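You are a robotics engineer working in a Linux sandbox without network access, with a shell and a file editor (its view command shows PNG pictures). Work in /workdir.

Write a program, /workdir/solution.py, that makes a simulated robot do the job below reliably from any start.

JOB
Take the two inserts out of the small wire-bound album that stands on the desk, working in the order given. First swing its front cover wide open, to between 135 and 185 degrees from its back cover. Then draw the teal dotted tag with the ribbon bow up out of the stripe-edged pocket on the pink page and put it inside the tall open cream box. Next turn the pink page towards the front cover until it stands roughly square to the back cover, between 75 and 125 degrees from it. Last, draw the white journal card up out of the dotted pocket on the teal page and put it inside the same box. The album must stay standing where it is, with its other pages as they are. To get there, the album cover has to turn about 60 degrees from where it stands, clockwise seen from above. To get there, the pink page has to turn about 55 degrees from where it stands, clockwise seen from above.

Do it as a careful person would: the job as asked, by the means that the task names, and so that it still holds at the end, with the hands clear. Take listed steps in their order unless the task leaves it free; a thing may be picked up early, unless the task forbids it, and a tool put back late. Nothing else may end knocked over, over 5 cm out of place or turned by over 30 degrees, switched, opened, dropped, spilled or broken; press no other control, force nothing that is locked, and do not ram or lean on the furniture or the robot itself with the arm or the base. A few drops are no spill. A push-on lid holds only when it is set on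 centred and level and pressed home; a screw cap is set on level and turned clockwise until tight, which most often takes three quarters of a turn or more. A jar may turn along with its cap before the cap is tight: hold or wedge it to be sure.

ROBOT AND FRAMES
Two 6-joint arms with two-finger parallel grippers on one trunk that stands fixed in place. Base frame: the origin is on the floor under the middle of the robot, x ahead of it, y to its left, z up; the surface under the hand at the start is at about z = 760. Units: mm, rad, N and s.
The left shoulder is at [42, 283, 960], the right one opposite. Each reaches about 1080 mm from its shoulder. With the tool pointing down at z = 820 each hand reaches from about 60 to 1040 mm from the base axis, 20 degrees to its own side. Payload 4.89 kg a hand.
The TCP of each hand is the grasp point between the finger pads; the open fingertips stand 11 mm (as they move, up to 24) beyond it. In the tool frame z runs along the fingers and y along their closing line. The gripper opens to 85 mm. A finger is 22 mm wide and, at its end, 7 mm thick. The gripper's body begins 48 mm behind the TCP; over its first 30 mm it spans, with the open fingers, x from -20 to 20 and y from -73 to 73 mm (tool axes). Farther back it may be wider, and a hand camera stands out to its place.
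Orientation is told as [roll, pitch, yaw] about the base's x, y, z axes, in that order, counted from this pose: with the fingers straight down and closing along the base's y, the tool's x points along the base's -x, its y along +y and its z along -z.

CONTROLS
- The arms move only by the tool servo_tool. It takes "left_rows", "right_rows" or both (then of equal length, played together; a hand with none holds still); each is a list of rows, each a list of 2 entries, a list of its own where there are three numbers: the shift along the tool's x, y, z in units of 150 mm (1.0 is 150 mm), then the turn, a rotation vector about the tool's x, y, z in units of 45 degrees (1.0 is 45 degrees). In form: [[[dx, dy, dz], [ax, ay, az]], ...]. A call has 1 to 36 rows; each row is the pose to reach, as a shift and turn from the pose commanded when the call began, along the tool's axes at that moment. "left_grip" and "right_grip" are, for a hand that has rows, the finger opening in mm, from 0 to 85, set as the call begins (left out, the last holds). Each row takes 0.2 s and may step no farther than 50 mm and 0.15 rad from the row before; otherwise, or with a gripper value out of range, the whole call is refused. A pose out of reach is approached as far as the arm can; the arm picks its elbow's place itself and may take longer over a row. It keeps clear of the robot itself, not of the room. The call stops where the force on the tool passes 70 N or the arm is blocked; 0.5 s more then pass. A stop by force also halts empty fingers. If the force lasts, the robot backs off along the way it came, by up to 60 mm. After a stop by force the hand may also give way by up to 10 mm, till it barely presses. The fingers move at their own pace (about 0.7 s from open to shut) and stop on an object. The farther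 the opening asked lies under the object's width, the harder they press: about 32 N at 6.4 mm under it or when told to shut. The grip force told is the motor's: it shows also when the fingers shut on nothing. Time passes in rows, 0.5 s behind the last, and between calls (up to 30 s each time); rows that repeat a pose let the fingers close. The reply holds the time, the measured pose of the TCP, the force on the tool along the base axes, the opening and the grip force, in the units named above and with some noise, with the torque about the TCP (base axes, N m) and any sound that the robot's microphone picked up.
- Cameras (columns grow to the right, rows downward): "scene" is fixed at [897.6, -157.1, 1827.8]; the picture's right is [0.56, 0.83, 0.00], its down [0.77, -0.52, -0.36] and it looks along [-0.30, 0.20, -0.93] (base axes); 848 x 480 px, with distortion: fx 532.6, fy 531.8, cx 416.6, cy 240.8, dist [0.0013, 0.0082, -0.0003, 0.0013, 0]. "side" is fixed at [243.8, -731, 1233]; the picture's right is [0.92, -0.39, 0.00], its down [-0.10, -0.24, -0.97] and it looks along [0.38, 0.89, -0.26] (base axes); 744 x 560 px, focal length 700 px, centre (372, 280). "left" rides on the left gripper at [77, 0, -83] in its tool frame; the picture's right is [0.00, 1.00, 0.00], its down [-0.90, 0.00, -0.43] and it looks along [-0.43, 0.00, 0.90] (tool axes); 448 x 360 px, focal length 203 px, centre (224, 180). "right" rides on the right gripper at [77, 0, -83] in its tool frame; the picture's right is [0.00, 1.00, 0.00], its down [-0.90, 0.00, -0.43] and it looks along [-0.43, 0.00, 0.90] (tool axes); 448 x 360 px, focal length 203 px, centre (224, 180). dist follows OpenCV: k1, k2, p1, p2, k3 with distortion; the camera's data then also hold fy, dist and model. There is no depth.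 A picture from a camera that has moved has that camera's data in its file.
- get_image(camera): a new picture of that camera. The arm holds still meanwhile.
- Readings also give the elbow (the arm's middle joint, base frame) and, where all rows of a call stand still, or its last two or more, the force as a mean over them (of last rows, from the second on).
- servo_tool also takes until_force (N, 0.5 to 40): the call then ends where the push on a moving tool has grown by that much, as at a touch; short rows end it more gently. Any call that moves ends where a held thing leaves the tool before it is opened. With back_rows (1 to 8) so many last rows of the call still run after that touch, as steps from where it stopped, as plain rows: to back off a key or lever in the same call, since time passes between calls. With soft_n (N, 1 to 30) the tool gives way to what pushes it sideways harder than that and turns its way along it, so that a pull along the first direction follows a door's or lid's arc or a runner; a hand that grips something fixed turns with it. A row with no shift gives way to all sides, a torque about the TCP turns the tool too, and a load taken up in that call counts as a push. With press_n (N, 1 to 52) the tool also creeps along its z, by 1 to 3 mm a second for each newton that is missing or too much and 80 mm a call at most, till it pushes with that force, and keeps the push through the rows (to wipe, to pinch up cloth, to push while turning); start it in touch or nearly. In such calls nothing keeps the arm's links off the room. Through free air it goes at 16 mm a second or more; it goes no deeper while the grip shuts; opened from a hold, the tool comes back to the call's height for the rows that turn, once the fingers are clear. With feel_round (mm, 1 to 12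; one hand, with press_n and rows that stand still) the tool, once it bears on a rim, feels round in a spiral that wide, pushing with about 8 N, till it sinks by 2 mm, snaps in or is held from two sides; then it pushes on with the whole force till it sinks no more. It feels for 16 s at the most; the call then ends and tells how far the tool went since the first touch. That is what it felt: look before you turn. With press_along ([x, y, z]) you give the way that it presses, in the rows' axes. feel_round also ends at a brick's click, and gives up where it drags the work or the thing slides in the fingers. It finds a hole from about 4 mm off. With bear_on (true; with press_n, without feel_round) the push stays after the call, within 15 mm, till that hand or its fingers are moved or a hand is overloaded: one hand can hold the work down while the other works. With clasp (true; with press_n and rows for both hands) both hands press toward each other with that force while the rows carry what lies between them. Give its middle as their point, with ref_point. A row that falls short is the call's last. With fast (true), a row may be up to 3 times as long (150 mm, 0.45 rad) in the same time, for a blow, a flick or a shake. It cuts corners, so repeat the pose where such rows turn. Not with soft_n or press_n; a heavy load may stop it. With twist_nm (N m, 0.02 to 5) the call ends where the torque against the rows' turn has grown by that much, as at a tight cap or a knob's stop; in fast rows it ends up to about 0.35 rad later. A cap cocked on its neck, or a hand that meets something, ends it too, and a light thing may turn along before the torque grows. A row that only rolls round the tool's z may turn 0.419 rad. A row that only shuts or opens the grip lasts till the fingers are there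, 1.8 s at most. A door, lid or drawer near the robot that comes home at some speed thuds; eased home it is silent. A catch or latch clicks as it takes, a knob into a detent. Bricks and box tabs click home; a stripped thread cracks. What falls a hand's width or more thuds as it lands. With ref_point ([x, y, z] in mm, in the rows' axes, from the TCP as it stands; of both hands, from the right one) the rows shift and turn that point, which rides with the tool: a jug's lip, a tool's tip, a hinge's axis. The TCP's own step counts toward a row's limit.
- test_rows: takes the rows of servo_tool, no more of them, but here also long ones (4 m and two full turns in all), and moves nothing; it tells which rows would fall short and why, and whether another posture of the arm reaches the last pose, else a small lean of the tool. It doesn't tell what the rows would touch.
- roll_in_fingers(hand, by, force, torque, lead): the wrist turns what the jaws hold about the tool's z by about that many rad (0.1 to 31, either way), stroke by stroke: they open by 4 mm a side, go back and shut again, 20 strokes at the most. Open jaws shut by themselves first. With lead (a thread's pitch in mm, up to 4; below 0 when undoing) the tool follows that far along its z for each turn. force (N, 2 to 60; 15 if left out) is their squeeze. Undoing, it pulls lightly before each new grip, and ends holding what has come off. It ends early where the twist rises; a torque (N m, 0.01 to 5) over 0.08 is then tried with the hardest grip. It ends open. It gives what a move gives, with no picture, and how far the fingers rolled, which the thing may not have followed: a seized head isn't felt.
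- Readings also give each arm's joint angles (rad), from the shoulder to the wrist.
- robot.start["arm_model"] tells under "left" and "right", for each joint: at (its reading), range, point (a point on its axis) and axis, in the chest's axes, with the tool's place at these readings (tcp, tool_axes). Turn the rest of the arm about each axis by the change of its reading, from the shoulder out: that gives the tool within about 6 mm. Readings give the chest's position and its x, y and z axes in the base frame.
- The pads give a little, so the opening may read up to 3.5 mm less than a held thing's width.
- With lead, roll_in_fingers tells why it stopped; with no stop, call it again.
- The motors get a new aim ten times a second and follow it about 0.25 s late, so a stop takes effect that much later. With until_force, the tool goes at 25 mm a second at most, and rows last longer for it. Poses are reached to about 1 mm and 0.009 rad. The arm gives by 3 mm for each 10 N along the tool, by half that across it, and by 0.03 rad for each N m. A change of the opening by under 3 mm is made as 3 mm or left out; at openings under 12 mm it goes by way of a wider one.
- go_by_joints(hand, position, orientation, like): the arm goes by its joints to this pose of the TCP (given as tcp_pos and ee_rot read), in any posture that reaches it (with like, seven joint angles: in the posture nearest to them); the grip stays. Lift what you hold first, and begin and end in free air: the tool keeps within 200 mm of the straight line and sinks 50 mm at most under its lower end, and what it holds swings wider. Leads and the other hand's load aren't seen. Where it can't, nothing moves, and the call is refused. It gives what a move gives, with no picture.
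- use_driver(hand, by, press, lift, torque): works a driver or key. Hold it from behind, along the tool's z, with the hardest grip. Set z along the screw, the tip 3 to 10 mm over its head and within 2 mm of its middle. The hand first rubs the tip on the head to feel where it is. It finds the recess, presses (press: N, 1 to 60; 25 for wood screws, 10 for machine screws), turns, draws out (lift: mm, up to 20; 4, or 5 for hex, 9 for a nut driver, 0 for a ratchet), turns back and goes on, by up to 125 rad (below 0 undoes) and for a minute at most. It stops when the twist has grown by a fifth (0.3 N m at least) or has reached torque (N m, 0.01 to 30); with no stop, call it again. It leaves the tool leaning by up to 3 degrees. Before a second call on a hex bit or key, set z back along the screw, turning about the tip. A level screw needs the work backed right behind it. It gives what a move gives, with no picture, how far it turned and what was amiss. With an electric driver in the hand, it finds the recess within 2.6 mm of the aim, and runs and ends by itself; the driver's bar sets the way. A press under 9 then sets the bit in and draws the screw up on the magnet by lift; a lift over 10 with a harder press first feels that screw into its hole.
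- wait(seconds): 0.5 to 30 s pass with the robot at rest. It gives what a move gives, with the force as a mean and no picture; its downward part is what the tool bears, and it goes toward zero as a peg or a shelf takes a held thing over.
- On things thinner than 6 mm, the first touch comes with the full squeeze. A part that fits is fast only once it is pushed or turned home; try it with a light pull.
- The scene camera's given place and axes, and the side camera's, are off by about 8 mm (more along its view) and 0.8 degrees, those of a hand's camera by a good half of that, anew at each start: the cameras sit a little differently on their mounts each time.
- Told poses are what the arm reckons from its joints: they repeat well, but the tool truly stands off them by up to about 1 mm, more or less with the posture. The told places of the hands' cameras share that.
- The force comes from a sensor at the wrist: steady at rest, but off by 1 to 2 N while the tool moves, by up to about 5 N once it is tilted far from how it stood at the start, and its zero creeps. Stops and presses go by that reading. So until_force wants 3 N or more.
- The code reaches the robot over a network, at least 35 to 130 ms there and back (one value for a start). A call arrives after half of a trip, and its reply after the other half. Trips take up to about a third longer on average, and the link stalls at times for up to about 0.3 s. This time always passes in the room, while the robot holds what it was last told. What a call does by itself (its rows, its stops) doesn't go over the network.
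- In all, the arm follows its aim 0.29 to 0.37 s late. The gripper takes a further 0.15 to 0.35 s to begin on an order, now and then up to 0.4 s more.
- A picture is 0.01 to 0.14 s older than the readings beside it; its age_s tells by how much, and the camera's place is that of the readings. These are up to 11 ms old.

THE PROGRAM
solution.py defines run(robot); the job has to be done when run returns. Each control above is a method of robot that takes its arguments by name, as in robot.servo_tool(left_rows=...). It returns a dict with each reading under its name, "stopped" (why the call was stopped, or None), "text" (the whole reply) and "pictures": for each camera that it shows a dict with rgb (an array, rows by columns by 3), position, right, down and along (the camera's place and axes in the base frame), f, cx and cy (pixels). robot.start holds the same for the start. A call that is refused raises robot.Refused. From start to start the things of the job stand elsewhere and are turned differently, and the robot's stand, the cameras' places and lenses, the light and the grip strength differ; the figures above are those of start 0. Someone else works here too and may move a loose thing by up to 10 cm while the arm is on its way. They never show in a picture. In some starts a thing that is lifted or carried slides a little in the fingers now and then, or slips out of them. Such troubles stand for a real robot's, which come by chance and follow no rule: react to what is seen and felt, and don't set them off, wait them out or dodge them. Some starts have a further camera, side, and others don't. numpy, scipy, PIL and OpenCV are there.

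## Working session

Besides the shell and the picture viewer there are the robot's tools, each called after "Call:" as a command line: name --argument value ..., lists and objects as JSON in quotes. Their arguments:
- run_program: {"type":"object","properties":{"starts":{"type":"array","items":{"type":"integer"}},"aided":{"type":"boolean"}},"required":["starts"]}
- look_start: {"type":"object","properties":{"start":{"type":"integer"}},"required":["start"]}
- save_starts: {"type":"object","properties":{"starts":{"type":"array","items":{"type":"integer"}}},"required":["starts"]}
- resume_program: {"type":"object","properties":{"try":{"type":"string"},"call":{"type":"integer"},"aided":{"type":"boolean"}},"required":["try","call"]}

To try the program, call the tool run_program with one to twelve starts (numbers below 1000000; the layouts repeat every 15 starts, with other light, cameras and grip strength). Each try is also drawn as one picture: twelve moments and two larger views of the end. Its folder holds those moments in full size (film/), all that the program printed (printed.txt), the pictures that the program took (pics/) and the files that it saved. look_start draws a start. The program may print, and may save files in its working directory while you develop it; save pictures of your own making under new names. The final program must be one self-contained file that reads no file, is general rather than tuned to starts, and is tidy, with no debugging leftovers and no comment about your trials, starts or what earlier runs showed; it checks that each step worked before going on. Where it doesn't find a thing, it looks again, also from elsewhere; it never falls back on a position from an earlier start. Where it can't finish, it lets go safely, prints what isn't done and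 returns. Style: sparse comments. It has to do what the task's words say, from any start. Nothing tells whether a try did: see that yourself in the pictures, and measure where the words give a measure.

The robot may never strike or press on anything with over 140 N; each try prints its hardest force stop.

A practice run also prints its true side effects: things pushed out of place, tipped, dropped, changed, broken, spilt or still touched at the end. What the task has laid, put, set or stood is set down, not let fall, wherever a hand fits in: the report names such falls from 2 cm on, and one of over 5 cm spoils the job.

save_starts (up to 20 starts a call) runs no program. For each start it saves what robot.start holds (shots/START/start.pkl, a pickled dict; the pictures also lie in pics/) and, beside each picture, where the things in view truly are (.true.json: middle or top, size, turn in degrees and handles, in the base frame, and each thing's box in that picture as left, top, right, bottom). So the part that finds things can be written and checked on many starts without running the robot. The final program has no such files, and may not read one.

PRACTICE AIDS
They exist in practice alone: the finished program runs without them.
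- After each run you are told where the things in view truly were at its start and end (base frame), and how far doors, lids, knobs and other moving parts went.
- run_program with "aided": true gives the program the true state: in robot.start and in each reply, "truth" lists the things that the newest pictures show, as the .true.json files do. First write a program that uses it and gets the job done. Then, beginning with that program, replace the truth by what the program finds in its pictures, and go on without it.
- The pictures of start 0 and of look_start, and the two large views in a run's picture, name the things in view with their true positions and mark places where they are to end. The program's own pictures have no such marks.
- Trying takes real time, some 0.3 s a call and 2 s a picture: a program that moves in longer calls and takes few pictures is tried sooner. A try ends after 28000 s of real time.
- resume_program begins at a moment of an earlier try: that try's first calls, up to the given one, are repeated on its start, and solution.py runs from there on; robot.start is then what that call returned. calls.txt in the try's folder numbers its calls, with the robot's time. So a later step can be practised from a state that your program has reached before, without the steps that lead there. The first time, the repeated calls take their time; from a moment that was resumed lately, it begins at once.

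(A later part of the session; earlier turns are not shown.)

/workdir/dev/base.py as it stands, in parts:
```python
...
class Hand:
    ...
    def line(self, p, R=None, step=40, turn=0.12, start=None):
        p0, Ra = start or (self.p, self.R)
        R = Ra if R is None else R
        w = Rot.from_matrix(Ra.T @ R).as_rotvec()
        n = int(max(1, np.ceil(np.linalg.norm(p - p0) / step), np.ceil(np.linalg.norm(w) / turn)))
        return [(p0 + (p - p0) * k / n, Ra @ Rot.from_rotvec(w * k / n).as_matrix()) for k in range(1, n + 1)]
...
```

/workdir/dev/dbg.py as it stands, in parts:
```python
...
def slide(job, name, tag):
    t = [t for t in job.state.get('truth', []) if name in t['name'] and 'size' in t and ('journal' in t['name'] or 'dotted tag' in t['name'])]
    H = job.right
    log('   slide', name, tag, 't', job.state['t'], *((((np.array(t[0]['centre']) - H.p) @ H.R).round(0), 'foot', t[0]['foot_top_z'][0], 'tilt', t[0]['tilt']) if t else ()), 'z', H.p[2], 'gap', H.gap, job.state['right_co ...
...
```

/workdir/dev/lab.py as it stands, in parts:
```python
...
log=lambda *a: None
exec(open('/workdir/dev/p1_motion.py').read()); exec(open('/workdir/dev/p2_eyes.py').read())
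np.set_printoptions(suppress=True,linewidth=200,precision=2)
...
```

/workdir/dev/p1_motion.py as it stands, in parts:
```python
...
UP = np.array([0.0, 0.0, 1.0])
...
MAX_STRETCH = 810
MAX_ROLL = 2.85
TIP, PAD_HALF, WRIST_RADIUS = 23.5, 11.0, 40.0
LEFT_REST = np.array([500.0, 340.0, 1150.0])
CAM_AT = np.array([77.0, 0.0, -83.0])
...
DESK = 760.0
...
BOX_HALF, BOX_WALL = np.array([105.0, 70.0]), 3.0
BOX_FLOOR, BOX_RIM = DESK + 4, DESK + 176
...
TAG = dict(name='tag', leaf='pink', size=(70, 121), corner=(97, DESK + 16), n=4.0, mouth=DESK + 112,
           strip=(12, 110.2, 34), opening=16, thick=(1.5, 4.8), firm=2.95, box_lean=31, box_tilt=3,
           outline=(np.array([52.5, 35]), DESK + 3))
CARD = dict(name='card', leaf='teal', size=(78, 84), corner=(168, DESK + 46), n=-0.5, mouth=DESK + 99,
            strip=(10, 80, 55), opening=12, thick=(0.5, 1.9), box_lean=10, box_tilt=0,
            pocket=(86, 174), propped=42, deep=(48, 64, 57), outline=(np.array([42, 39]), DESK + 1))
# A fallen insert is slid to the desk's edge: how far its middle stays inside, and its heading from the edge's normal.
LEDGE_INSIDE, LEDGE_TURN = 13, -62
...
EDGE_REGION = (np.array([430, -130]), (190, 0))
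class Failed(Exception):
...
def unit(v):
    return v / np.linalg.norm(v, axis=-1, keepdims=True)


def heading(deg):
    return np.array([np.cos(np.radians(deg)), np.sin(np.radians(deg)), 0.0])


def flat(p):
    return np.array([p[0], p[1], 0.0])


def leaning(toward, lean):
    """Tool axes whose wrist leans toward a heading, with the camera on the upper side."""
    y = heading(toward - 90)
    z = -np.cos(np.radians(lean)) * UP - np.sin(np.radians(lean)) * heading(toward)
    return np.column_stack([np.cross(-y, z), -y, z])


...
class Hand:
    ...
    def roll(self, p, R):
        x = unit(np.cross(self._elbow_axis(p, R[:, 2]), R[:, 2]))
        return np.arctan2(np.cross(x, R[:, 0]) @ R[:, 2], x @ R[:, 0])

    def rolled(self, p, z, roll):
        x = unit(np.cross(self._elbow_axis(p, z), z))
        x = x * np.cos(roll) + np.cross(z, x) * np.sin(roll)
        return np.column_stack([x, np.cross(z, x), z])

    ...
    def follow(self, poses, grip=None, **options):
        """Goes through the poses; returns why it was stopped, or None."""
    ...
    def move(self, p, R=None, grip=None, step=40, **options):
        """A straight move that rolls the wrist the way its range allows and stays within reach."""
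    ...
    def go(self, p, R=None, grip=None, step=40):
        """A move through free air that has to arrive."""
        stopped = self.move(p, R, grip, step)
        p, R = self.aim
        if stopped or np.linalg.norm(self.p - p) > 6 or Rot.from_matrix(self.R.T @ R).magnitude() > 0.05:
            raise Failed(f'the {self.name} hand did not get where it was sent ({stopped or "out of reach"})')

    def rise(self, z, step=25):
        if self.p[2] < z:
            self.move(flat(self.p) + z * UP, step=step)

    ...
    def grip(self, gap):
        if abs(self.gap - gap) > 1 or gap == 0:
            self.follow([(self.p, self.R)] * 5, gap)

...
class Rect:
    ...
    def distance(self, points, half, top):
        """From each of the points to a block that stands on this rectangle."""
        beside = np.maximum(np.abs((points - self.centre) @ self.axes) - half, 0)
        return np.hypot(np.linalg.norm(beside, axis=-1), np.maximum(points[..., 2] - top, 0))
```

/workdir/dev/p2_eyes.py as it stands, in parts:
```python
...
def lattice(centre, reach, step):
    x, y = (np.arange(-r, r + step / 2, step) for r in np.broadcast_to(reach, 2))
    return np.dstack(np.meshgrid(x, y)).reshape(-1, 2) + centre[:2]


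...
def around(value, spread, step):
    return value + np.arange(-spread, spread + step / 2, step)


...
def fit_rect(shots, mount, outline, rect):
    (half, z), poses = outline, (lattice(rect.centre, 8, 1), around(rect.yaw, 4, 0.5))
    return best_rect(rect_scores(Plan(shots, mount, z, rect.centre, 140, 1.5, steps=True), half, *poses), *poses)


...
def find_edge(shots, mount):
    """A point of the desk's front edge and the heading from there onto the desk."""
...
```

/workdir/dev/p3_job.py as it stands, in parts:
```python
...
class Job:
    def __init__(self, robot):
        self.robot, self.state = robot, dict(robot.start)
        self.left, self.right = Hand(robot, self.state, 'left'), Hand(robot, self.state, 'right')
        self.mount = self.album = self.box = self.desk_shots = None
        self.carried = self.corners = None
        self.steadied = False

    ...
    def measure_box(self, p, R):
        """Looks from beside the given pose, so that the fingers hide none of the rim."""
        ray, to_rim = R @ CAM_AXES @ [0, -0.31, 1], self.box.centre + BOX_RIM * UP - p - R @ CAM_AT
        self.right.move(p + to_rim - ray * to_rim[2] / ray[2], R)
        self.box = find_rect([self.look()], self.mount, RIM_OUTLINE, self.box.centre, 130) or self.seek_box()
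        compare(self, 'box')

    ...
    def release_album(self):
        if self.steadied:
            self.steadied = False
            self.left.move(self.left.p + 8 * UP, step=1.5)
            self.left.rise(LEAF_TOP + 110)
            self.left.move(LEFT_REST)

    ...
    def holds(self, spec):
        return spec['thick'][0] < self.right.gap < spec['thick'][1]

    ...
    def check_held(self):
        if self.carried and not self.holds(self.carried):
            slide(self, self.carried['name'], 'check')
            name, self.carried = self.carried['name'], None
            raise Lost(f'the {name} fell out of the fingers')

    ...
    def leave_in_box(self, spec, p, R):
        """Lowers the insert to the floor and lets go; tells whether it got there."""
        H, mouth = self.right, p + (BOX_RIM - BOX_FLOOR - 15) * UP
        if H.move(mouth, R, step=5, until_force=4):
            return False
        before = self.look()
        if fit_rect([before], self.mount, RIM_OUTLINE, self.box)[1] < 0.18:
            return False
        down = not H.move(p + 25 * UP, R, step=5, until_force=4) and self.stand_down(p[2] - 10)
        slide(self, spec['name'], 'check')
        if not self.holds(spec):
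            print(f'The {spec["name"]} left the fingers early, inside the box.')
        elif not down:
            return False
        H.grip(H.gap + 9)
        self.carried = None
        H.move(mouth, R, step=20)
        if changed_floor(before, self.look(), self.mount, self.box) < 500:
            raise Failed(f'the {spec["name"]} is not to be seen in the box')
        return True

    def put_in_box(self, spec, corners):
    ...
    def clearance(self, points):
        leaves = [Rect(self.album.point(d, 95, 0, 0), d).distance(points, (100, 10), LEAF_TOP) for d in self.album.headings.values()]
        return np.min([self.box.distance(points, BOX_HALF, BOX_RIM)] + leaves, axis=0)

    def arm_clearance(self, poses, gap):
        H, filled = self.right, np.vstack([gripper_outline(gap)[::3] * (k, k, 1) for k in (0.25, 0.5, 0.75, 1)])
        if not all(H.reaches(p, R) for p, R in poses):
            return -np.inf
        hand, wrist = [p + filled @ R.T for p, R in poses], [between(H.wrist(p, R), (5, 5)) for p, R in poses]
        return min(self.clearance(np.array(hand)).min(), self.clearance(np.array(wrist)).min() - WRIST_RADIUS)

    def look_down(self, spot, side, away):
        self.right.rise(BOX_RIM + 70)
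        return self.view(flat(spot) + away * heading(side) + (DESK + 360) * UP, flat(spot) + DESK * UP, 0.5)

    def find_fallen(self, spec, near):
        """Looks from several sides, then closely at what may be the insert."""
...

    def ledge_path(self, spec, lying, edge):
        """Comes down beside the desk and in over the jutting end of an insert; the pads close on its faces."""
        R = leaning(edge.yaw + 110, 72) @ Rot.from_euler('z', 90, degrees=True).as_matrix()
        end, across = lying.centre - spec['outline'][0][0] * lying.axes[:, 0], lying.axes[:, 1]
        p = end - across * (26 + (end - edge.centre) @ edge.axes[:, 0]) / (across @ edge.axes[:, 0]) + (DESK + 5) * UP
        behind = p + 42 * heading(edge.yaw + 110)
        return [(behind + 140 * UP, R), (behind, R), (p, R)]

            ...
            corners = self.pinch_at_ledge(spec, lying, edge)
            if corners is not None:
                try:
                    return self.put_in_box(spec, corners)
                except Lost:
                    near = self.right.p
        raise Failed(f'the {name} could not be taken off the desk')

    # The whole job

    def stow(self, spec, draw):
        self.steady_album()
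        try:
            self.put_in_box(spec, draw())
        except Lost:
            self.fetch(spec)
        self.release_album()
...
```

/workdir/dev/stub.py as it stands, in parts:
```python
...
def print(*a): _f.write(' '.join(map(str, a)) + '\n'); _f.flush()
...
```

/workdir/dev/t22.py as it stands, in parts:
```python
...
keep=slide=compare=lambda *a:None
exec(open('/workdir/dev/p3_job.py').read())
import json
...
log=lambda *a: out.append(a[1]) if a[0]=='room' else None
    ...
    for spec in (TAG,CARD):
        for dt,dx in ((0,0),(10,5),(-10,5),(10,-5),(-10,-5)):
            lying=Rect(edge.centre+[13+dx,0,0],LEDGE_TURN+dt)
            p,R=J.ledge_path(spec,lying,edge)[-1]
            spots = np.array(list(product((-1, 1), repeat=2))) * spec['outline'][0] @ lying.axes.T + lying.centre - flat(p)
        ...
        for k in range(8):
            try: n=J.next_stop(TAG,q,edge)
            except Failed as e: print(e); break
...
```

View /workdir/pics/m.png

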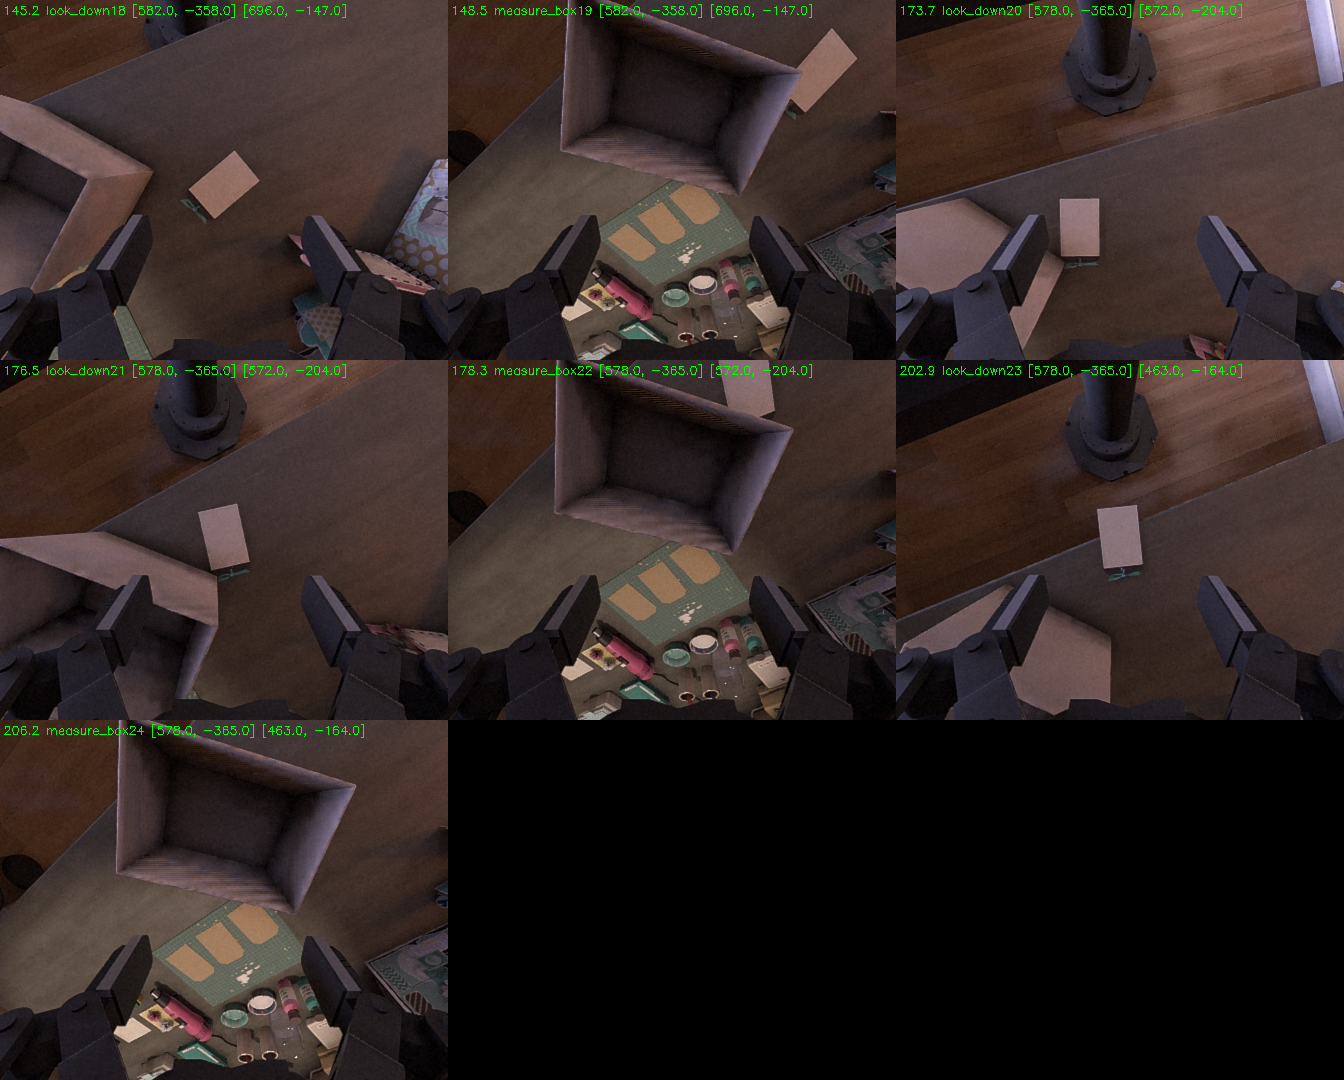

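View /workdir/runs/056_start139/film.png

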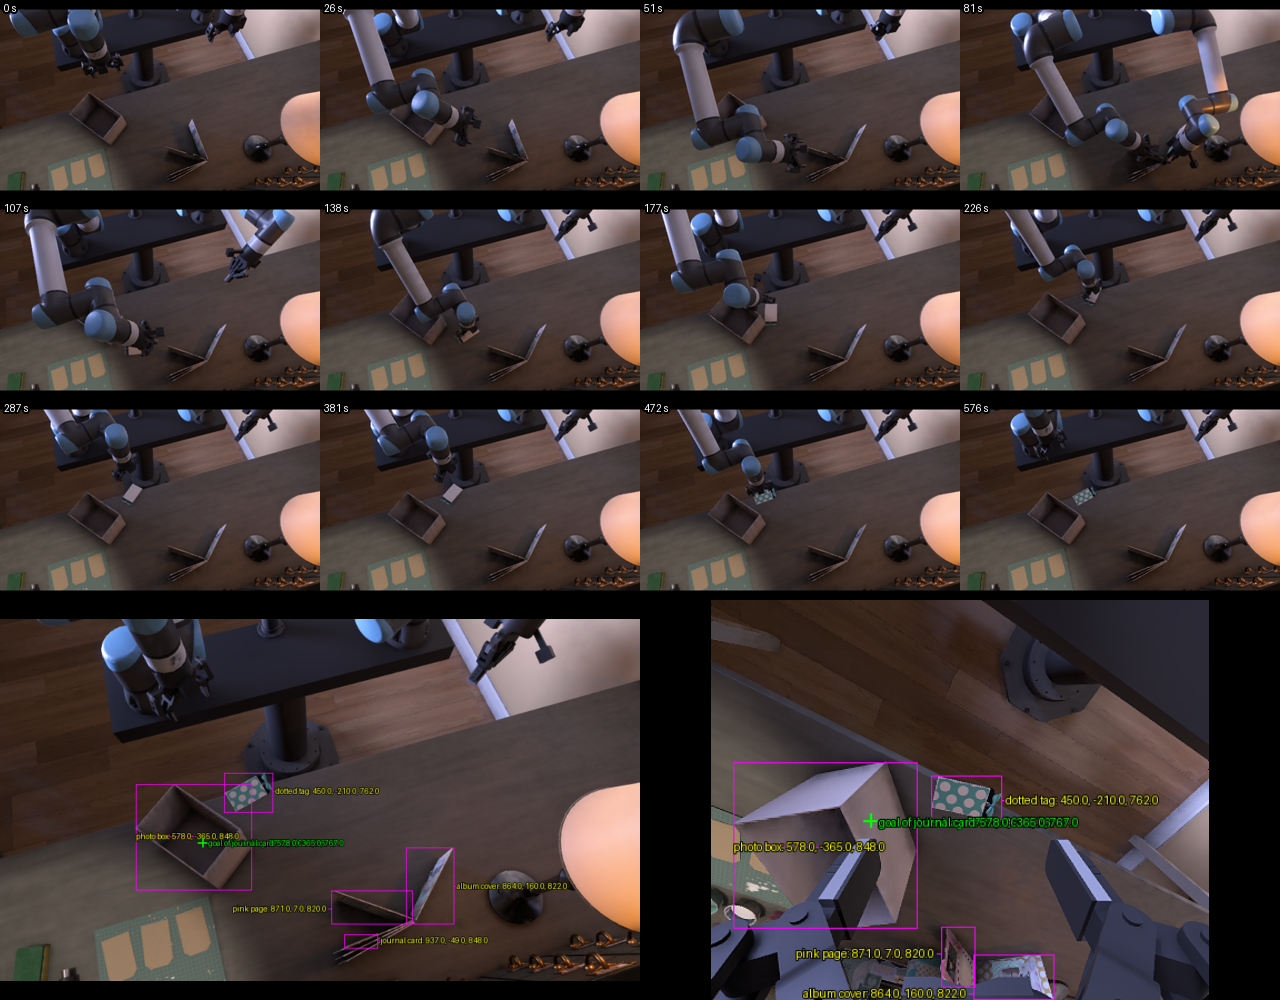

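```bash
cd /workdir; python - <<'E'
def sub(path, pairs):
    s=open(path).read()
    for a,b in pairs:
        assert s.count(a)==1,(s.count(a),a)
        s=s.replace(a,b)
    open(path,'w').write(s)
sub('dev/p1_motion.py',[
("outline=(np.array([52.5, 35]), DESK + 3))","outline=(np.array([52.5, 35]), DESK + 3), straddle=73)"),
("outline=(np.array([42, 39]), DESK + 1))","outline=(np.array([42, 39]), DESK + 1), straddle=85)"),
("MAX_ROLL = 2.85\n","MAX_ROLL = 2.85\nEMPTY_GAP = 0.5\n"),
("thick=(0.5, 1.9)","thick=(EMPTY_GAP, 1.9)"),
("""def flat(p):""","""def line_turn(deg):
    \"\"\"The least turn that has the same effect on a line.\"\"\"
    return (deg + 90) % 180 - 90


def flat(p):"""),
])
sub('dev/p2_eyes.py',[
("""    (half, z), poses = outline, (lattice(rect.centre, 8, 1), around(rect.yaw, 4, 0.5))
""","""    half, z = outline
    poses = lattice(rect.centre, 8, 1), np.append(around(rect.yaw, 4, 0.5), around(rect.yaw + 90, 4, 0.5))
"""),
])
s=open('dev/p3_job.py').read()
a=s.index('    def ledge_path'); b=s.index('    # The whole job')
new='''    def ledge_path(self, spec, lying):
        """Comes down beside the desk and in over the jutting end of an insert; the pads close on its faces."""
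        edge, across = self.edge, lying.axes[:, 1]
        R = leaning(edge.yaw + 110, 72) @ Rot.from_euler('z', 90, degrees=True).as_matrix()
        end = lying.centre - spec['outline'][0][0] * lying.axes[:, 0]
        p = end - across * (26 + (end - edge.centre) @ edge.axes[:, 0]) / (across @ edge.axes[:, 0]) + (DESK + 5) * UP
        behind = p + 42 * heading(edge.yaw + 110)
        return [(flat(behind) + (BOX_RIM + 50) * UP, R), (behind, R), (p, R)]

    def ledge_place(self, spec, start, margin):
        """Where a side-on push from the start leaves an insert jutting out; None if the hand has no room there."""
        edge, push = self.edge, heading(self.edge.yaw + LEDGE_TURN - 90)
        inside = (start - edge.centre) @ edge.axes[:, 0]
        place = Rect(start + push * (LEDGE_INSIDE - inside) / (push @ edge.axes[:, 0]), edge.yaw + LEDGE_TURN)
        room = min(self.clearance(np.array([start, place.centre])).min() - 85, self.arm_clearance(self.ledge_path(spec, place), 34))
        return place if inside < 110 and room > margin else None

    def next_stop(self, spec, start):
        """The next stop on a way, with one bend at most, to where the last push can begin; best left of the box."""
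        def cost(a, b):
            crowding = np.maximum(125 - self.clearance(np.linspace(a, b, 12)), 0) / 20
            return np.linalg.norm(b - a, axis=-1) * (1 + crowding ** 2).mean(0)

        spots = lattice(np.array([200, 0]), (140, 280), 20)
        bends = self.edge.centre + spots @ self.edge.axes.T
        goals = np.array([spot for spot in bends[spots[:, 0] == 60] if self.ledge_place(spec, spot, 22)])
        if not len(goals):
            raise Failed("there is no room at the desk's edge")
        straight = cost(start, goals)[None]
        bent = cost(start, bends)[:, None] + cost(bends[:, None], goals[None]) + 60
        costs = np.vstack([straight, bent]) + 300 * (goals[:, 1] < self.box.centre[1])
        i, j = np.unravel_index(np.argmin(costs), costs.shape)
        way = (bends[i - 1] if i else goals[j]) - start
        return start + way * 220 / max(np.linalg.norm(way), 220)

    def shove(self, spec, lying, turn, to):
        """Straddles a lying insert, turns it and pushes it side-on; without room for that, the shut fingers drag it."""
        H, way = self.right, to - lying.centre

        def path(R, turn, way, count):
            turns = [Rot.from_euler('z', a, degrees=True).as_matrix() @ R for a in np.linspace(0, turn, count)]
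            stations = [(0, R) for R in turns] + [(k, turns[-1]) for k in np.linspace(0, 1, count)]
            return [(lying.centre + k * way + DESK * UP - TIP * R[:, 2], R) for k, R in stations]

        play = spec['straddle'] / 2 - spec['outline'][0][1]
        options = [(85, leaning(lying.yaw + side, 0), turn, way + play * way / max(np.linalg.norm(way), 1)) for side in (0, 180)]
        options += [(0, leaning(side, lean), 0, way * 110 / max(np.linalg.norm(way), 110))
                    for lean in (0, 15, 30, 40) for side in range(0, 360, 20)]
        gap, R, turn, way = next((option for least in (10, 4) for option in options
                                  if self.arm_clearance(path(*option[1:], 5), option[0]) > least), [None] * 4)
        if gap is None:
            raise Failed(f'the fallen {spec["name"]} is out of reach')
        poses = path(R, turn, way, 15)
        p = poses[0][0]
        log('shove', lying.centre[:2].round(), lying.yaw, 'to', to[:2].round(), 'turn', round(turn), 'gap', gap, 'lean', R[2, 2].round(2))
        H.go(flat(p) + (BOX_RIM + 50) * UP, R, grip=gap)
        if not H.move(p + 25 * UP, R, step=15) and H.move(p - 22 * UP, R, step=3, until_force=3):
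            log('   touch', (H.p - p).round(1))
            H.follow([(H.p, R)] * 6 + [(q + (H.p - p)[2] * UP, R) for q, R in poses], grip=min(gap, spec['straddle']),
                     press_n=4 if gap else 13, press_along=(R.T @ -UP).tolist())
            H.move(H.p + 15 * UP, grip=gap, step=3)

    def pinch_at_ledge(self, spec, lying):
        """Lifts an insert that juts out over the edge; returns its corners in the tool's frame, or None."""
        H, (above, behind, (p, R)) = self.right, self.ledge_path(spec, lying)
        high = flat(p) + 50 * self.edge.axes[:, 0] + (BOX_RIM + 160) * UP
        upright = high, H.rolled(high, -UP, H.roll(p, R))
        H.go(*upright, grip=34)
        H.go(*above)
        if not (H.move(*behind, step=5, until_force=5) or H.move(p, R, step=4, until_force=4)):
            H.grip(0)
        slide(self, spec['name'], 'ledge')
        if H.gap > 25:
            H.move(*behind, step=10)
        H.rise(DESK + 60, step=5)
        H.rise(BOX_RIM + 60)
        slide(self, spec['name'], 'raised')
        H.move(*upright)
        spots = np.array(list(product((-1, 1), repeat=2))) * spec['outline'][0] @ lying.axes.T + lying.centre - flat(p)
        return spots @ np.column_stack([R[:, 0], 0 * UP, unit(flat(R[:, 2]))]) if EMPTY_GAP < H.gap < 25 else None

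    def fetch(self, spec):
        """A flat insert can't be pinched off the desk, so it is slid part way over the front edge and taken there."""
        H, name, near = self.right, spec['name'], self.right.p
        self.release_album()
        H.rise(BOX_RIM + 130)
        self.edge = (find_edge(self.desk_shots, self.mount) or
                     find_edge([self.look_down(EDGE_REGION[0], side, 90) for side in (0, 180)], self.mount))
        for _ in range(18):
            over_box = self.box.centre + (BOX_RIM + 130) * UP
            H.rise(over_box[2])
            self.measure_box(over_box, H.rolled(over_box, -UP, 0.5))
            lying = self.find_fallen(spec, near)
            if self.box.distance(lying.centre if lying else flat(near), BOX_HALF, BOX_RIM) <= (0 if lying else 30):
                print(f'The {name} slipped out of the fingers into the box.')
                return
            if not (lying and self.edge):
                raise Failed(f"the {name} is not in the fingers, and it or the desk's edge is not to be seen")
            place = self.ledge_place(spec, lying.centre, 10)
            near = place.centre if place else self.next_stop(spec, lying.centre)
            way = near - lying.centre
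            turn = line_turn((place.yaw if place else np.degrees(np.arctan2(way[1], way[0])) + 90) - lying.yaw)
            if not place or abs(turn) > 14 or np.linalg.norm(way) > 5:
                self.shove(spec, lying, turn, near)
                continue
            corners = self.pinch_at_ledge(spec, Rect(lying.centre, place.yaw - turn))
            if corners is not None:
                try:
                    return self.put_in_box(spec, corners)
                except Lost:
                    near = H.p
        raise Failed(f'the {name} could not be taken off the desk')

'''
open('dev/p3_job.py','w').write(s[:a]+new+s[b:])
sub('dev/p3_job.py',[
("self.mount = self.album = self.box = self.desk_shots = None","self.mount = self.album = self.box = self.edge = self.desk_shots = None"),
("if self.carried and not self.holds(self.carried):","if self.carried and self.right.gap <= EMPTY_GAP:"),
("""        if not self.holds(spec):
            print(f'The {spec["name"]} left""","""        if H.gap <= EMPTY_GAP:
            print(f'The {spec["name"]} left"""),
])
E
python - <<'E'
s=open('/workdir/dev/t22.py').read()
s=s.replace("    res=[]\n","    res=[]; J.edge=edge\n").replace("J.ledge_path(spec,lying,edge)","J.ledge_path(spec,lying)").replace("((0,0),(10,5),(-10,5),(10,-5),(-10,-5))","((0,0),(14,5),(-14,5),(14,-5),(-14,-5))")
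s=s.replace("try: n=J.next_stop(TAG,q,edge)","try: pl=J.ledge_place(TAG,q,10); n=pl.centre if pl else J.next_stop(TAG,q)")
open('/workdir/dev/t22.py','w').write(s)
E
python dev/t22.py
```

```text
0 True 136.0 [8.3, 8.7, 9.1, 8.3, 8.7, 9.9, 9.9, 9.9, 9.9, 9.9] 0.4
1 True 113.0 [8.3, 8.7, 9.1, 8.3, 8.7, 9.9, 9.9, 9.9, 9.9, 9.9] 0.3
2 True 124.0 [8.2, 8.7, 9.1, 8.2, 8.7, 9.8, 9.8, 9.8, 9.8, 9.8] 0.4
3 True 155.0 [8.3, 8.7, 9.1, 8.3, 8.7, 9.9, 9.9, 9.9, 9.9, 9.9] 0.4
4 True 38.0 [8.4, 8.8, 9.2, 8.4, 8.8, 10.0, 10.0, 10.0, 10.0, 10.0] 0.5
5 True 85.0 [8.3, 8.7, 9.1, 8.3, 8.7, 9.9, 9.9, 9.9, 9.9, 9.9] 0.4
6 True -4.0 [8.3, 8.7, 9.1, 8.3, 8.7, 9.9, 9.9, 9.9, 9.9, 9.9] 0.4
7 True 89.0 [8.3, 8.7, 9.1, 8.3, 8.7, 9.9, 9.9, 9.9, 9.9, 9.9] 0.4
8 True -49.0 [8.3, 8.7, 9.1, 8.3, 8.7, 9.9, 9.9, 9.9, 9.9, 9.9] 0.4
9 True 120.0 [8.3, 8.7, 9.1, 8.3, 8.7, 9.9, 9.9, 9.9, 9.9, 9.9] 0.5
10 True 68.0 [8.3, 8.7, 9.1, 8.3, 8.7, 9.9, 10.0, 9.9, 9.9, 9.9] 0.4
11 True 115.0 [8.3, 8.7, 9.1, 8.3, 8.7, 9.9, 9.9, 9.9, 9.9, 9.9] 0.4
12 True 138.0 [8.3, 8.7, 9.1, 8.3, 8.7, 9.9, 9.9, 9.9, 9.9, 9.9] 0.4
13 True 82.0 [8.3, 8.7, 9.1, 8.3, 8.7, 9.9, 9.9, 9.9, 9.9, 9.9] 0.4
14 True 95.0 [8.3, 8.7, 9.1, 8.3, 8.7, 9.9, 9.9, 9.9, 9.9, 9.9] 0.4
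```

View /workdir/pics/m.png

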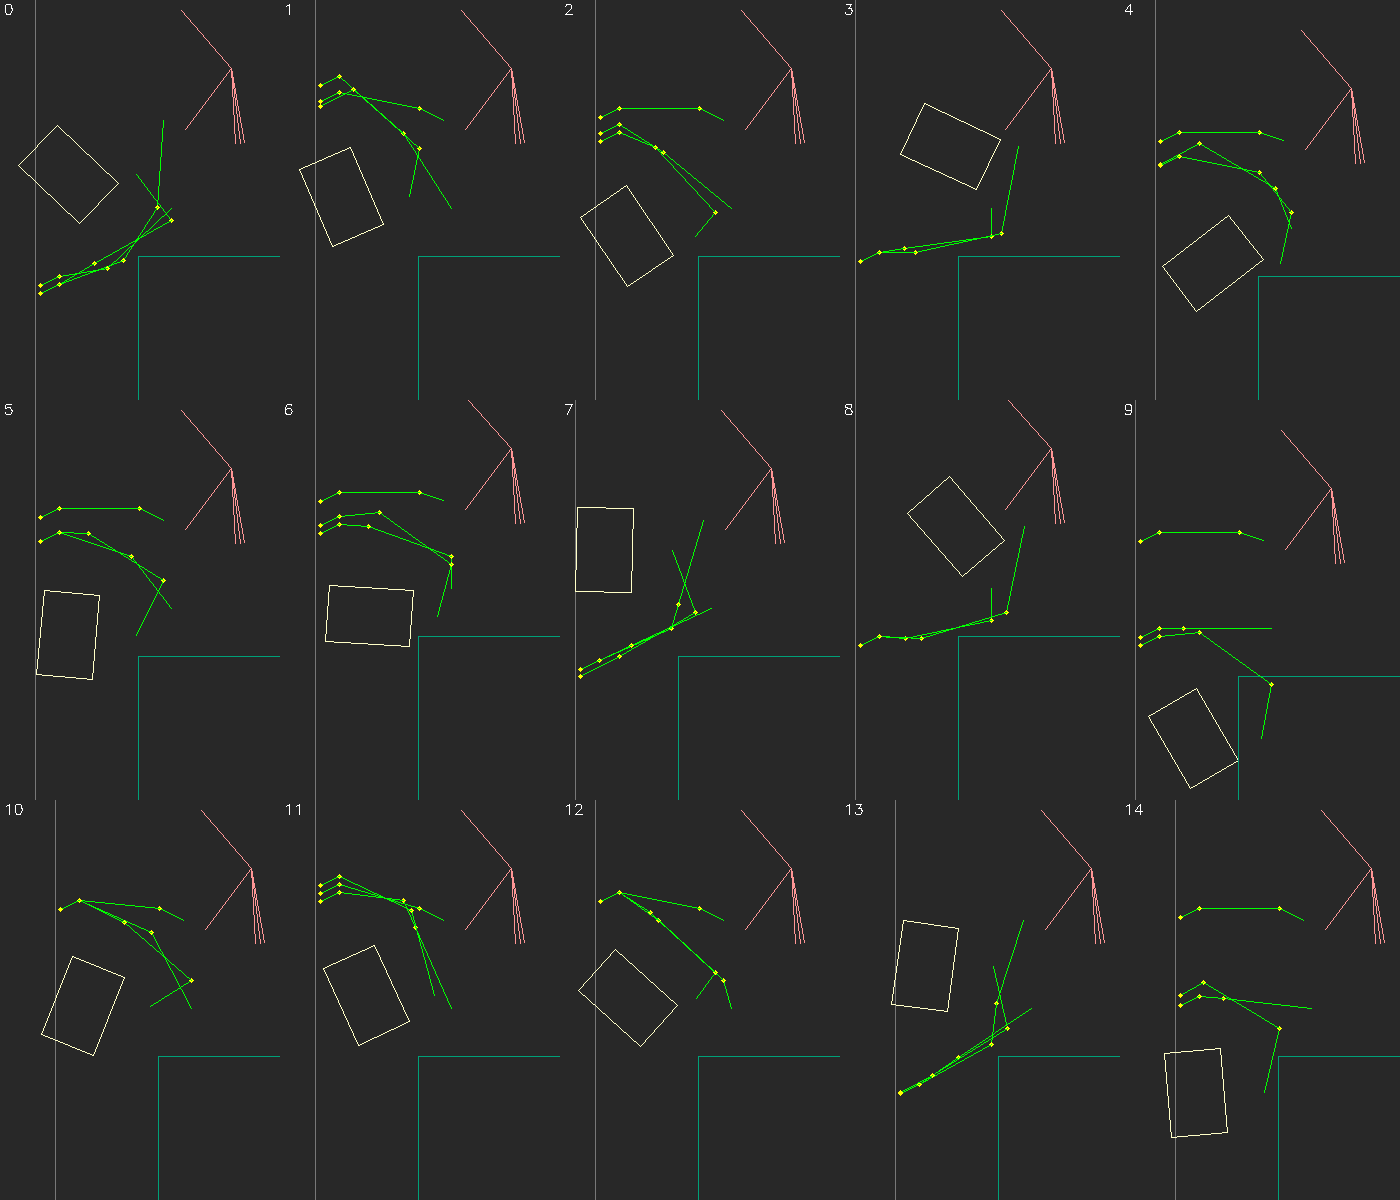

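```bash
cd /workdir; python - <<'E'
def sub(path, pairs):
    s=open(path).read()
    for a,b in pairs:
        assert s.count(a)==1,(s.count(a),a)
        s=s.replace(a,b)
    open(path,'w').write(s)
sub('dev/p3_job.py',[
("self.arm_clearance(self.ledge_path(spec, place), 34))","self.arm_clearance(self.ledge_path(spec, place)[1:], 34))"),
(".min() - 85,",".min() - 78,"),
("np.maximum(125 - self.clearance","np.maximum(118 - self.clearance"),
("press_n=4 if gap else 13, press_along","press_n=4 if gap else 13, until_force=20 if gap else 35, press_along"),
])
E
(cat dev/p1_motion.py dev/p2_eyes.py dev/p3_job.py dev/dbg.py dev/drop.py; echo "WHICH = TAG") > solution.py; python -m py_compile solution.py; cat > dev/flog.sh <<'E'
for s in "$@"; do echo == $s; sed -n '/slide .* check/,$p' /workdir/runs/$s/log.txt | grep -v '^rect\|boxerr\|^miss\|^rough\|^fine\|^room\|^floor\|alberr\|^null\|^push\|^hold\|^edge' | sed 's/array//g; s/np.float64//g; s/[][()]//g; s/  */ /g' | cut -c1-150 | head -${N:-30}; done
E
```

```text
(no output)
```

Call:
run_program --starts '[139,142,144,145,148]' --aided true

```text
start 139: the program ran to its end; ended at 384 s after 164 calls; force stops 0; side effects: none; picture: runs/057_start139/film.png
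truly, at the start (base frame, mm): album cover middle [826.0, 85.0, 822.0], turned to 100.0 degrees (shut 0.0, open 194.0); dotted tag middle [890.0, 30.0, 840.0], turned -125.0 degrees; photo box middle [582.0, -358.0, 848.0], turned 38.0 degrees; pink page middle [875.0, 5.0, 820.0], turned to 45.0 degrees (shut 0.0, open 186.0); journal card middle [937.0, -49.0, 848.0], turned -86.0 degrees
truly, at the end (base frame, mm): album cover middle [864.0, 160.0, 822.0], turned to 148.9 degrees (shut 0.0, open 194.0); dotted tag middle [594.0, -316.0, 765.0], turned -52.0 degrees; photo box middle [582.0, -358.0, 848.0], turned 38.0 degrees; pink page middle [871.0, 7.0, 820.0], turned to 47.4 degrees (shut 0.0, open 186.0); journal card middle [937.0, -49.0, 848.0], turned -86.0 degrees; scrapbook layout middle [1055.0, -135.0, 913.0], turned -90.0 degrees; teal page middle [937.0, -18.0, 823.0], turned to 6.6 degrees (shut 0.0, open 182.0); gold dotted page middle [946.0, -16.0, 826.0], turned to 3.0 degrees (shut 0.0, open 178.0); scrapbook album middle [944.0, -12.0, 822.0], turned -90.0 degrees; glue stick middle [1160.0, -110.0, 1231.0], turned -90.0 degrees; lid middle [996.0, -390.0, 856.0], turned -112.0 degrees; pencil middle [1150.0, 30.0, 1194.0], turned -84.0 degrees; glue stick cap middle [1160.0, -110.0, 1271.0], turned -90.0 degrees; white paint bottle middle [996.0, -390.0, 810.0], turned -112.0 degrees; buttons drawer middle [1221.0, -202.0, 1109.0], slid to 0.0 (shut 0.0, open 240.0); lid middle [1012.0, -436.0, 856.0], turned -80.0 degrees
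truly, parts that move: album cover turns from 0 (shut) to 194 (open) degrees: 100 at the start, 100 to 149.2 on the way, 148.9 at the end; pink page turns from 0 (shut) to 186 (open) degrees: 45 at the start, 45 to 47.5 on the way, 47.4 at the end; teal page turns from 0 (shut) to 182 (open) degrees: 6.8 at the start, 6.6 to 6.8 on the way, 6.6 at the end; gold dotted page turns from 0 (shut) to 178 (open) degrees: 3.2 at the start, 3 to 3.2 on the way, 3 at the end; clips drawer slides from 0 (shut) to 240 (open) mm: -0 at the start, -0 to -0 on the way, -0 at the end; gold drawer slides from 0 (shut) to 240 (open) mm: 0 at the start, 0 to 0 on the way, 0 at the end; twine drawer slides from 0 (shut) to 240 (open) mm: 0 at the start, 0 to 0 on the way, 0 at the end; brads drawer slides from 0 (shut) to 240 (open) mm: -0 at the start, -0 to -0 on the way, -0 at the end
drop after 249 of 574
Stopped because test over. Not done: turning the pink page; putting the journal card in the box; checking the leaves at the end.

start 142: the program ran to its end; ended at 603 s after 289 calls; force stops 0; side effects: none; picture: runs/057_start142/film.png
truly, at the start (base frame, mm): album cover middle [776.0, 135.0, 822.0], turned to 100.0 degrees (shut 0.0, open 194.0); dotted tag middle [840.0, 81.0, 840.0], turned -125.0 degrees; photo box middle [461.0, -75.0, 848.0], turned 89.0 degrees; pink page middle [825.0, 56.0, 820.0], turned to 45.0 degrees (shut 0.0, open 186.0); journal card middle [887.0, 1.0, 848.0], turned -86.0 degrees; lamp shade middle [900.0, 434.0, 1289.0], turned to 0.0 degrees (shut 0.0, open 360.0)
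truly, at the end (base frame, mm): album cover middle [813.0, 209.0, 822.0], turned to 148.7 degrees (shut 0.0, open 194.0); dotted tag middle [544.0, -311.0, 762.0], turned -92.0 degrees; photo box middle [461.0, -75.0, 848.0], turned 89.0 degrees; pink page middle [823.0, 56.0, 820.0], turned to 46.3 degrees (shut 0.0, open 186.0); journal card middle [888.0, 1.0, 848.0], turned -86.0 degrees; lamp shade middle [900.0, 434.0, 1289.0], turned to 0.0 degrees (shut 0.0, open 360.0); metal table lamp middle [900.0, 434.0, 1081.0], turned -90.0 degrees
truly, parts that move: album cover turns from 0 (shut) to 194 (open) degrees: 100 at the start, 100 to 149 on the way, 148.7 at the end; pink page turns from 0 (shut) to 186 (open) degrees: 45 at the start, 44.9 to 47.1 on the way, 46.3 at the end; lamp shade turns from 0 (shut) to 360 (open) degrees: 0 at the start, 0 to 0 on the way, 0 at the end; teal page turns from 0 (shut) to 182 (open) degrees: 6.8 at the start, 6.5 to 6.8 on the way, 6.5 at the end; gold dotted page turns from 0 (shut) to 178 (open) degrees: 3.2 at the start, 3 to 3.2 on the way, 3 at the end; gold drawer slides from 0 (shut) to 240 (open) mm: 0 at the start, 0 to 0 on the way, 0 at the end; buttons drawer slides from 0 (shut) to 240 (open) mm: 0 at the start, 0 to 0 on the way, 0 at the end; clips drawer slides from 0 (shut) to 240 (open) mm: -0 at the start, -0 to -0 on the way, -0 at the end
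drop after 271 of 480
Stopped because the tag could not be taken off the desk. Not done: putting the tag in the box; turning the pink page; putting the journal card in the box; checking the leaves at the end.

start 144: the program ran to its end; ended at 634 s after 290 calls; force stops 0; side effects: none; picture: runs/057_start144/film.png
truly, at the start (base frame, mm): album cover middle [776.0, 85.0, 822.0], turned to 100.0 degrees (shut 0.0, open 194.0); dotted tag middle [840.0, 31.0, 840.0], turned -125.0 degrees; photo box middle [534.0, -546.0, 848.0], turned 120.0 degrees; pink page middle [825.0, 6.0, 820.0], turned to 45.0 degrees (shut 0.0, open 186.0); journal card middle [887.0, -49.0, 848.0], turned -86.0 degrees; lamp shade middle [900.0, 384.0, 1289.0], turned to 0.0 degrees (shut 0.0, open 360.0)
truly, at the end (base frame, mm): album cover middle [813.0, 160.0, 822.0], turned to 149.1 degrees (shut 0.0, open 194.0); dotted tag middle [592.0, -263.0, 761.0], turned -17.0 degrees; photo box middle [534.0, -546.0, 848.0], turned 120.0 degrees; pink page middle [822.0, 7.0, 820.0], turned to 46.4 degrees (shut 0.0, open 186.0); journal card middle [887.0, -49.0, 848.0], turned -86.0 degrees; lamp shade middle [900.0, 384.0, 1289.0], turned to 0.0 degrees (shut 0.0, open 360.0); blank chipboard tag middle [738.0, -440.0, 764.0], turned -87.0 degrees; metal table lamp middle [900.0, 384.0, 1081.0], turned -90.0 degrees
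truly, parts that move: album cover turns from 0 (shut) to 194 (open) degrees: 100 at the start, 100 to 149.2 on the way, 149.1 at the end; pink page turns from 0 (shut) to 186 (open) degrees: 45 at the start, 44.6 to 46.5 on the way, 46.4 at the end; lamp shade turns from 0 (shut) to 360 (open) degrees: 0 at the start, 0 to 0 on the way, 0 at the end; teal page turns from 0 (shut) to 182 (open) degrees: 6.8 at the start, 6.4 to 6.8 on the way, 6.4 at the end; gold dotted page turns from 0 (shut) to 178 (open) degrees: 3.2 at the start, 2.8 to 3.2 on the way, 2.8 at the end; gold drawer slides from 0 (shut) to 240 (open) mm: 0 at the start, 0 to 0 on the way, 0 at the end; clips drawer slides from 0 (shut) to 240 (open) mm: -0 at the start, -0 to -0 on the way, -0 at the end; twine drawer slides from 0 (shut) to 240 (open) mm: 0 at the start, 0 to 0 on the way, 0 at the end
drop after 358 of 732
Stopped because the tag could not be taken off the desk. Not done: putting the tag in the box; turning the pink page; putting the journal card in the box; checking the leaves at the end.

start 145: the program ran to its end; ended at 265 s after 130 calls; force stops 0; side effects: none; picture: runs/057_start145/film.png
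truly, at the start (base frame, mm): album cover middle [876.0, 135.0, 822.0], turned to 100.0 degrees (shut 0.0, open 194.0); dotted tag middle [940.0, 81.0, 840.0], turned -125.0 degrees; photo box middle [557.0, -216.0, 848.0], turned 68.0 degrees; pink page middle [925.0, 56.0, 820.0], turned to 45.0 degrees (shut 0.0, open 186.0); journal card middle [987.0, 1.0, 848.0], turned -86.0 degrees
truly, at the end (base frame, mm): album cover middle [913.0, 209.0, 822.0], turned to 148.5 degrees (shut 0.0, open 194.0); dotted tag middle [840.0, -176.0, 761.0], turned -21.0 degrees; photo box middle [557.0, -216.0, 848.0], turned 68.0 degrees; pink page middle [922.0, 57.0, 820.0], turned to 47.1 degrees (shut 0.0, open 186.0); journal card middle [987.0, 1.0, 848.0], turned -86.0 degrees; blank chipboard tag middle [838.0, -390.0, 764.0], turned -87.0 degrees
truly, parts that move: album cover turns from 0 (shut) to 194 (open) degrees: 100 at the start, 100 to 148.5 on the way, 148.5 at the end; pink page turns from 0 (shut) to 186 (open) degrees: 45 at the start, 44.9 to 47.1 on the way, 47.1 at the end; teal page turns from 0 (shut) to 182 (open) degrees: 6.8 at the start, 6.5 to 6.8 on the way, 6.5 at the end; gold dotted page turns from 0 (shut) to 178 (open) degrees: 3.2 at the start, 3 to 3.2 on the way, 3 at the end; clips drawer slides from 0 (shut) to 240 (open) mm: -0 at the start, -0 to -0 on the way, -0 at the end; gold drawer slides from 0 (shut) to 240 (open) mm: 0 at the start, 0 to 0 on the way, 0 at the end; twine drawer slides from 0 (shut) to 240 (open) mm: 0 at the start, 0 to 0 on the way, 0 at the end; brads drawer slides from 0 (shut) to 240 (open) mm: -0 at the start, -0 to -0 on the way, -0 at the end
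drop after 248 of 558
Stopped because the tag is not in the fingers, and it or the desk's edge is not to be seen. Not done: putting the tag in the box; turning the pink page; putting the journal card in the box; checking the leaves at the end.

start 148: the program ran to its end; ended at 147 s after 78 calls; force stops 0; side effects: dotted tag was dropped, not set down; dotted tag was let fall 28 cm into its place; picture: runs/057_start148/film.png
truly, at the start (base frame, mm): album cover middle [876.0, 135.0, 822.0], turned to 100.0 degrees (shut 0.0, open 194.0); dotted tag middle [940.0, 81.0, 840.0], turned -125.0 degrees; photo box middle [563.0, -116.0, 848.0], turned 82.0 degrees; pink page middle [925.0, 56.0, 820.0], turned to 45.0 degrees (shut 0.0, open 186.0); journal card middle [987.0, 1.0, 848.0], turned -86.0 degrees
truly, at the end (base frame, mm): album cover middle [912.0, 209.0, 822.0], turned to 147.8 degrees (shut 0.0, open 194.0); dotted tag middle [880.0, 139.0, 761.0], turned 178.0 degrees; photo box middle [563.0, -116.0, 848.0], turned 82.0 degrees; pink page middle [940.0, 46.0, 820.0], turned to 33.9 degrees (shut 0.0, open 186.0); journal card middle [988.0, 1.0, 848.0], turned -86.0 degrees
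truly, parts that move: album cover turns from 0 (shut) to 194 (open) degrees: 100 at the start, 100 to 148.5 on the way, 147.8 at the end; pink page turns from 0 (shut) to 186 (open) degrees: 45 at the start, 33.9 to 46.3 on the way, 33.9 at the end; teal page turns from 0 (shut) to 182 (open) degrees: 6.8 at the start, 6.5 to 6.8 on the way, 6.5 at the end; gold dotted page turns from 0 (shut) to 178 (open) degrees: 3.2 at the start, 2.9 to 3.2 on the way, 2.9 at the end; clips drawer slides from 0 (shut) to 240 (open) mm: -0 at the start, -0 to -0 on the way, -0 at the end; gold drawer slides from 0 (shut) to 240 (open) mm: 0 at the start, 0 to 0 on the way, 0 at the end; twine drawer slides from 0 (shut) to 240 (open) mm: 0 at the start, 0 to 0 on the way, 0 at the end; brads drawer slides from 0 (shut) to 240 (open) mm: -0 at the start, -0 to -0 on the way, -0 at the end
drop after 127 of 498
Stopped because the tag is not in the fingers, and it or the desk's edge is not to be seen. Not done: putting the tag in the box; turning the pink page; putting the journal card in the box; checking the leaves at the end.
```

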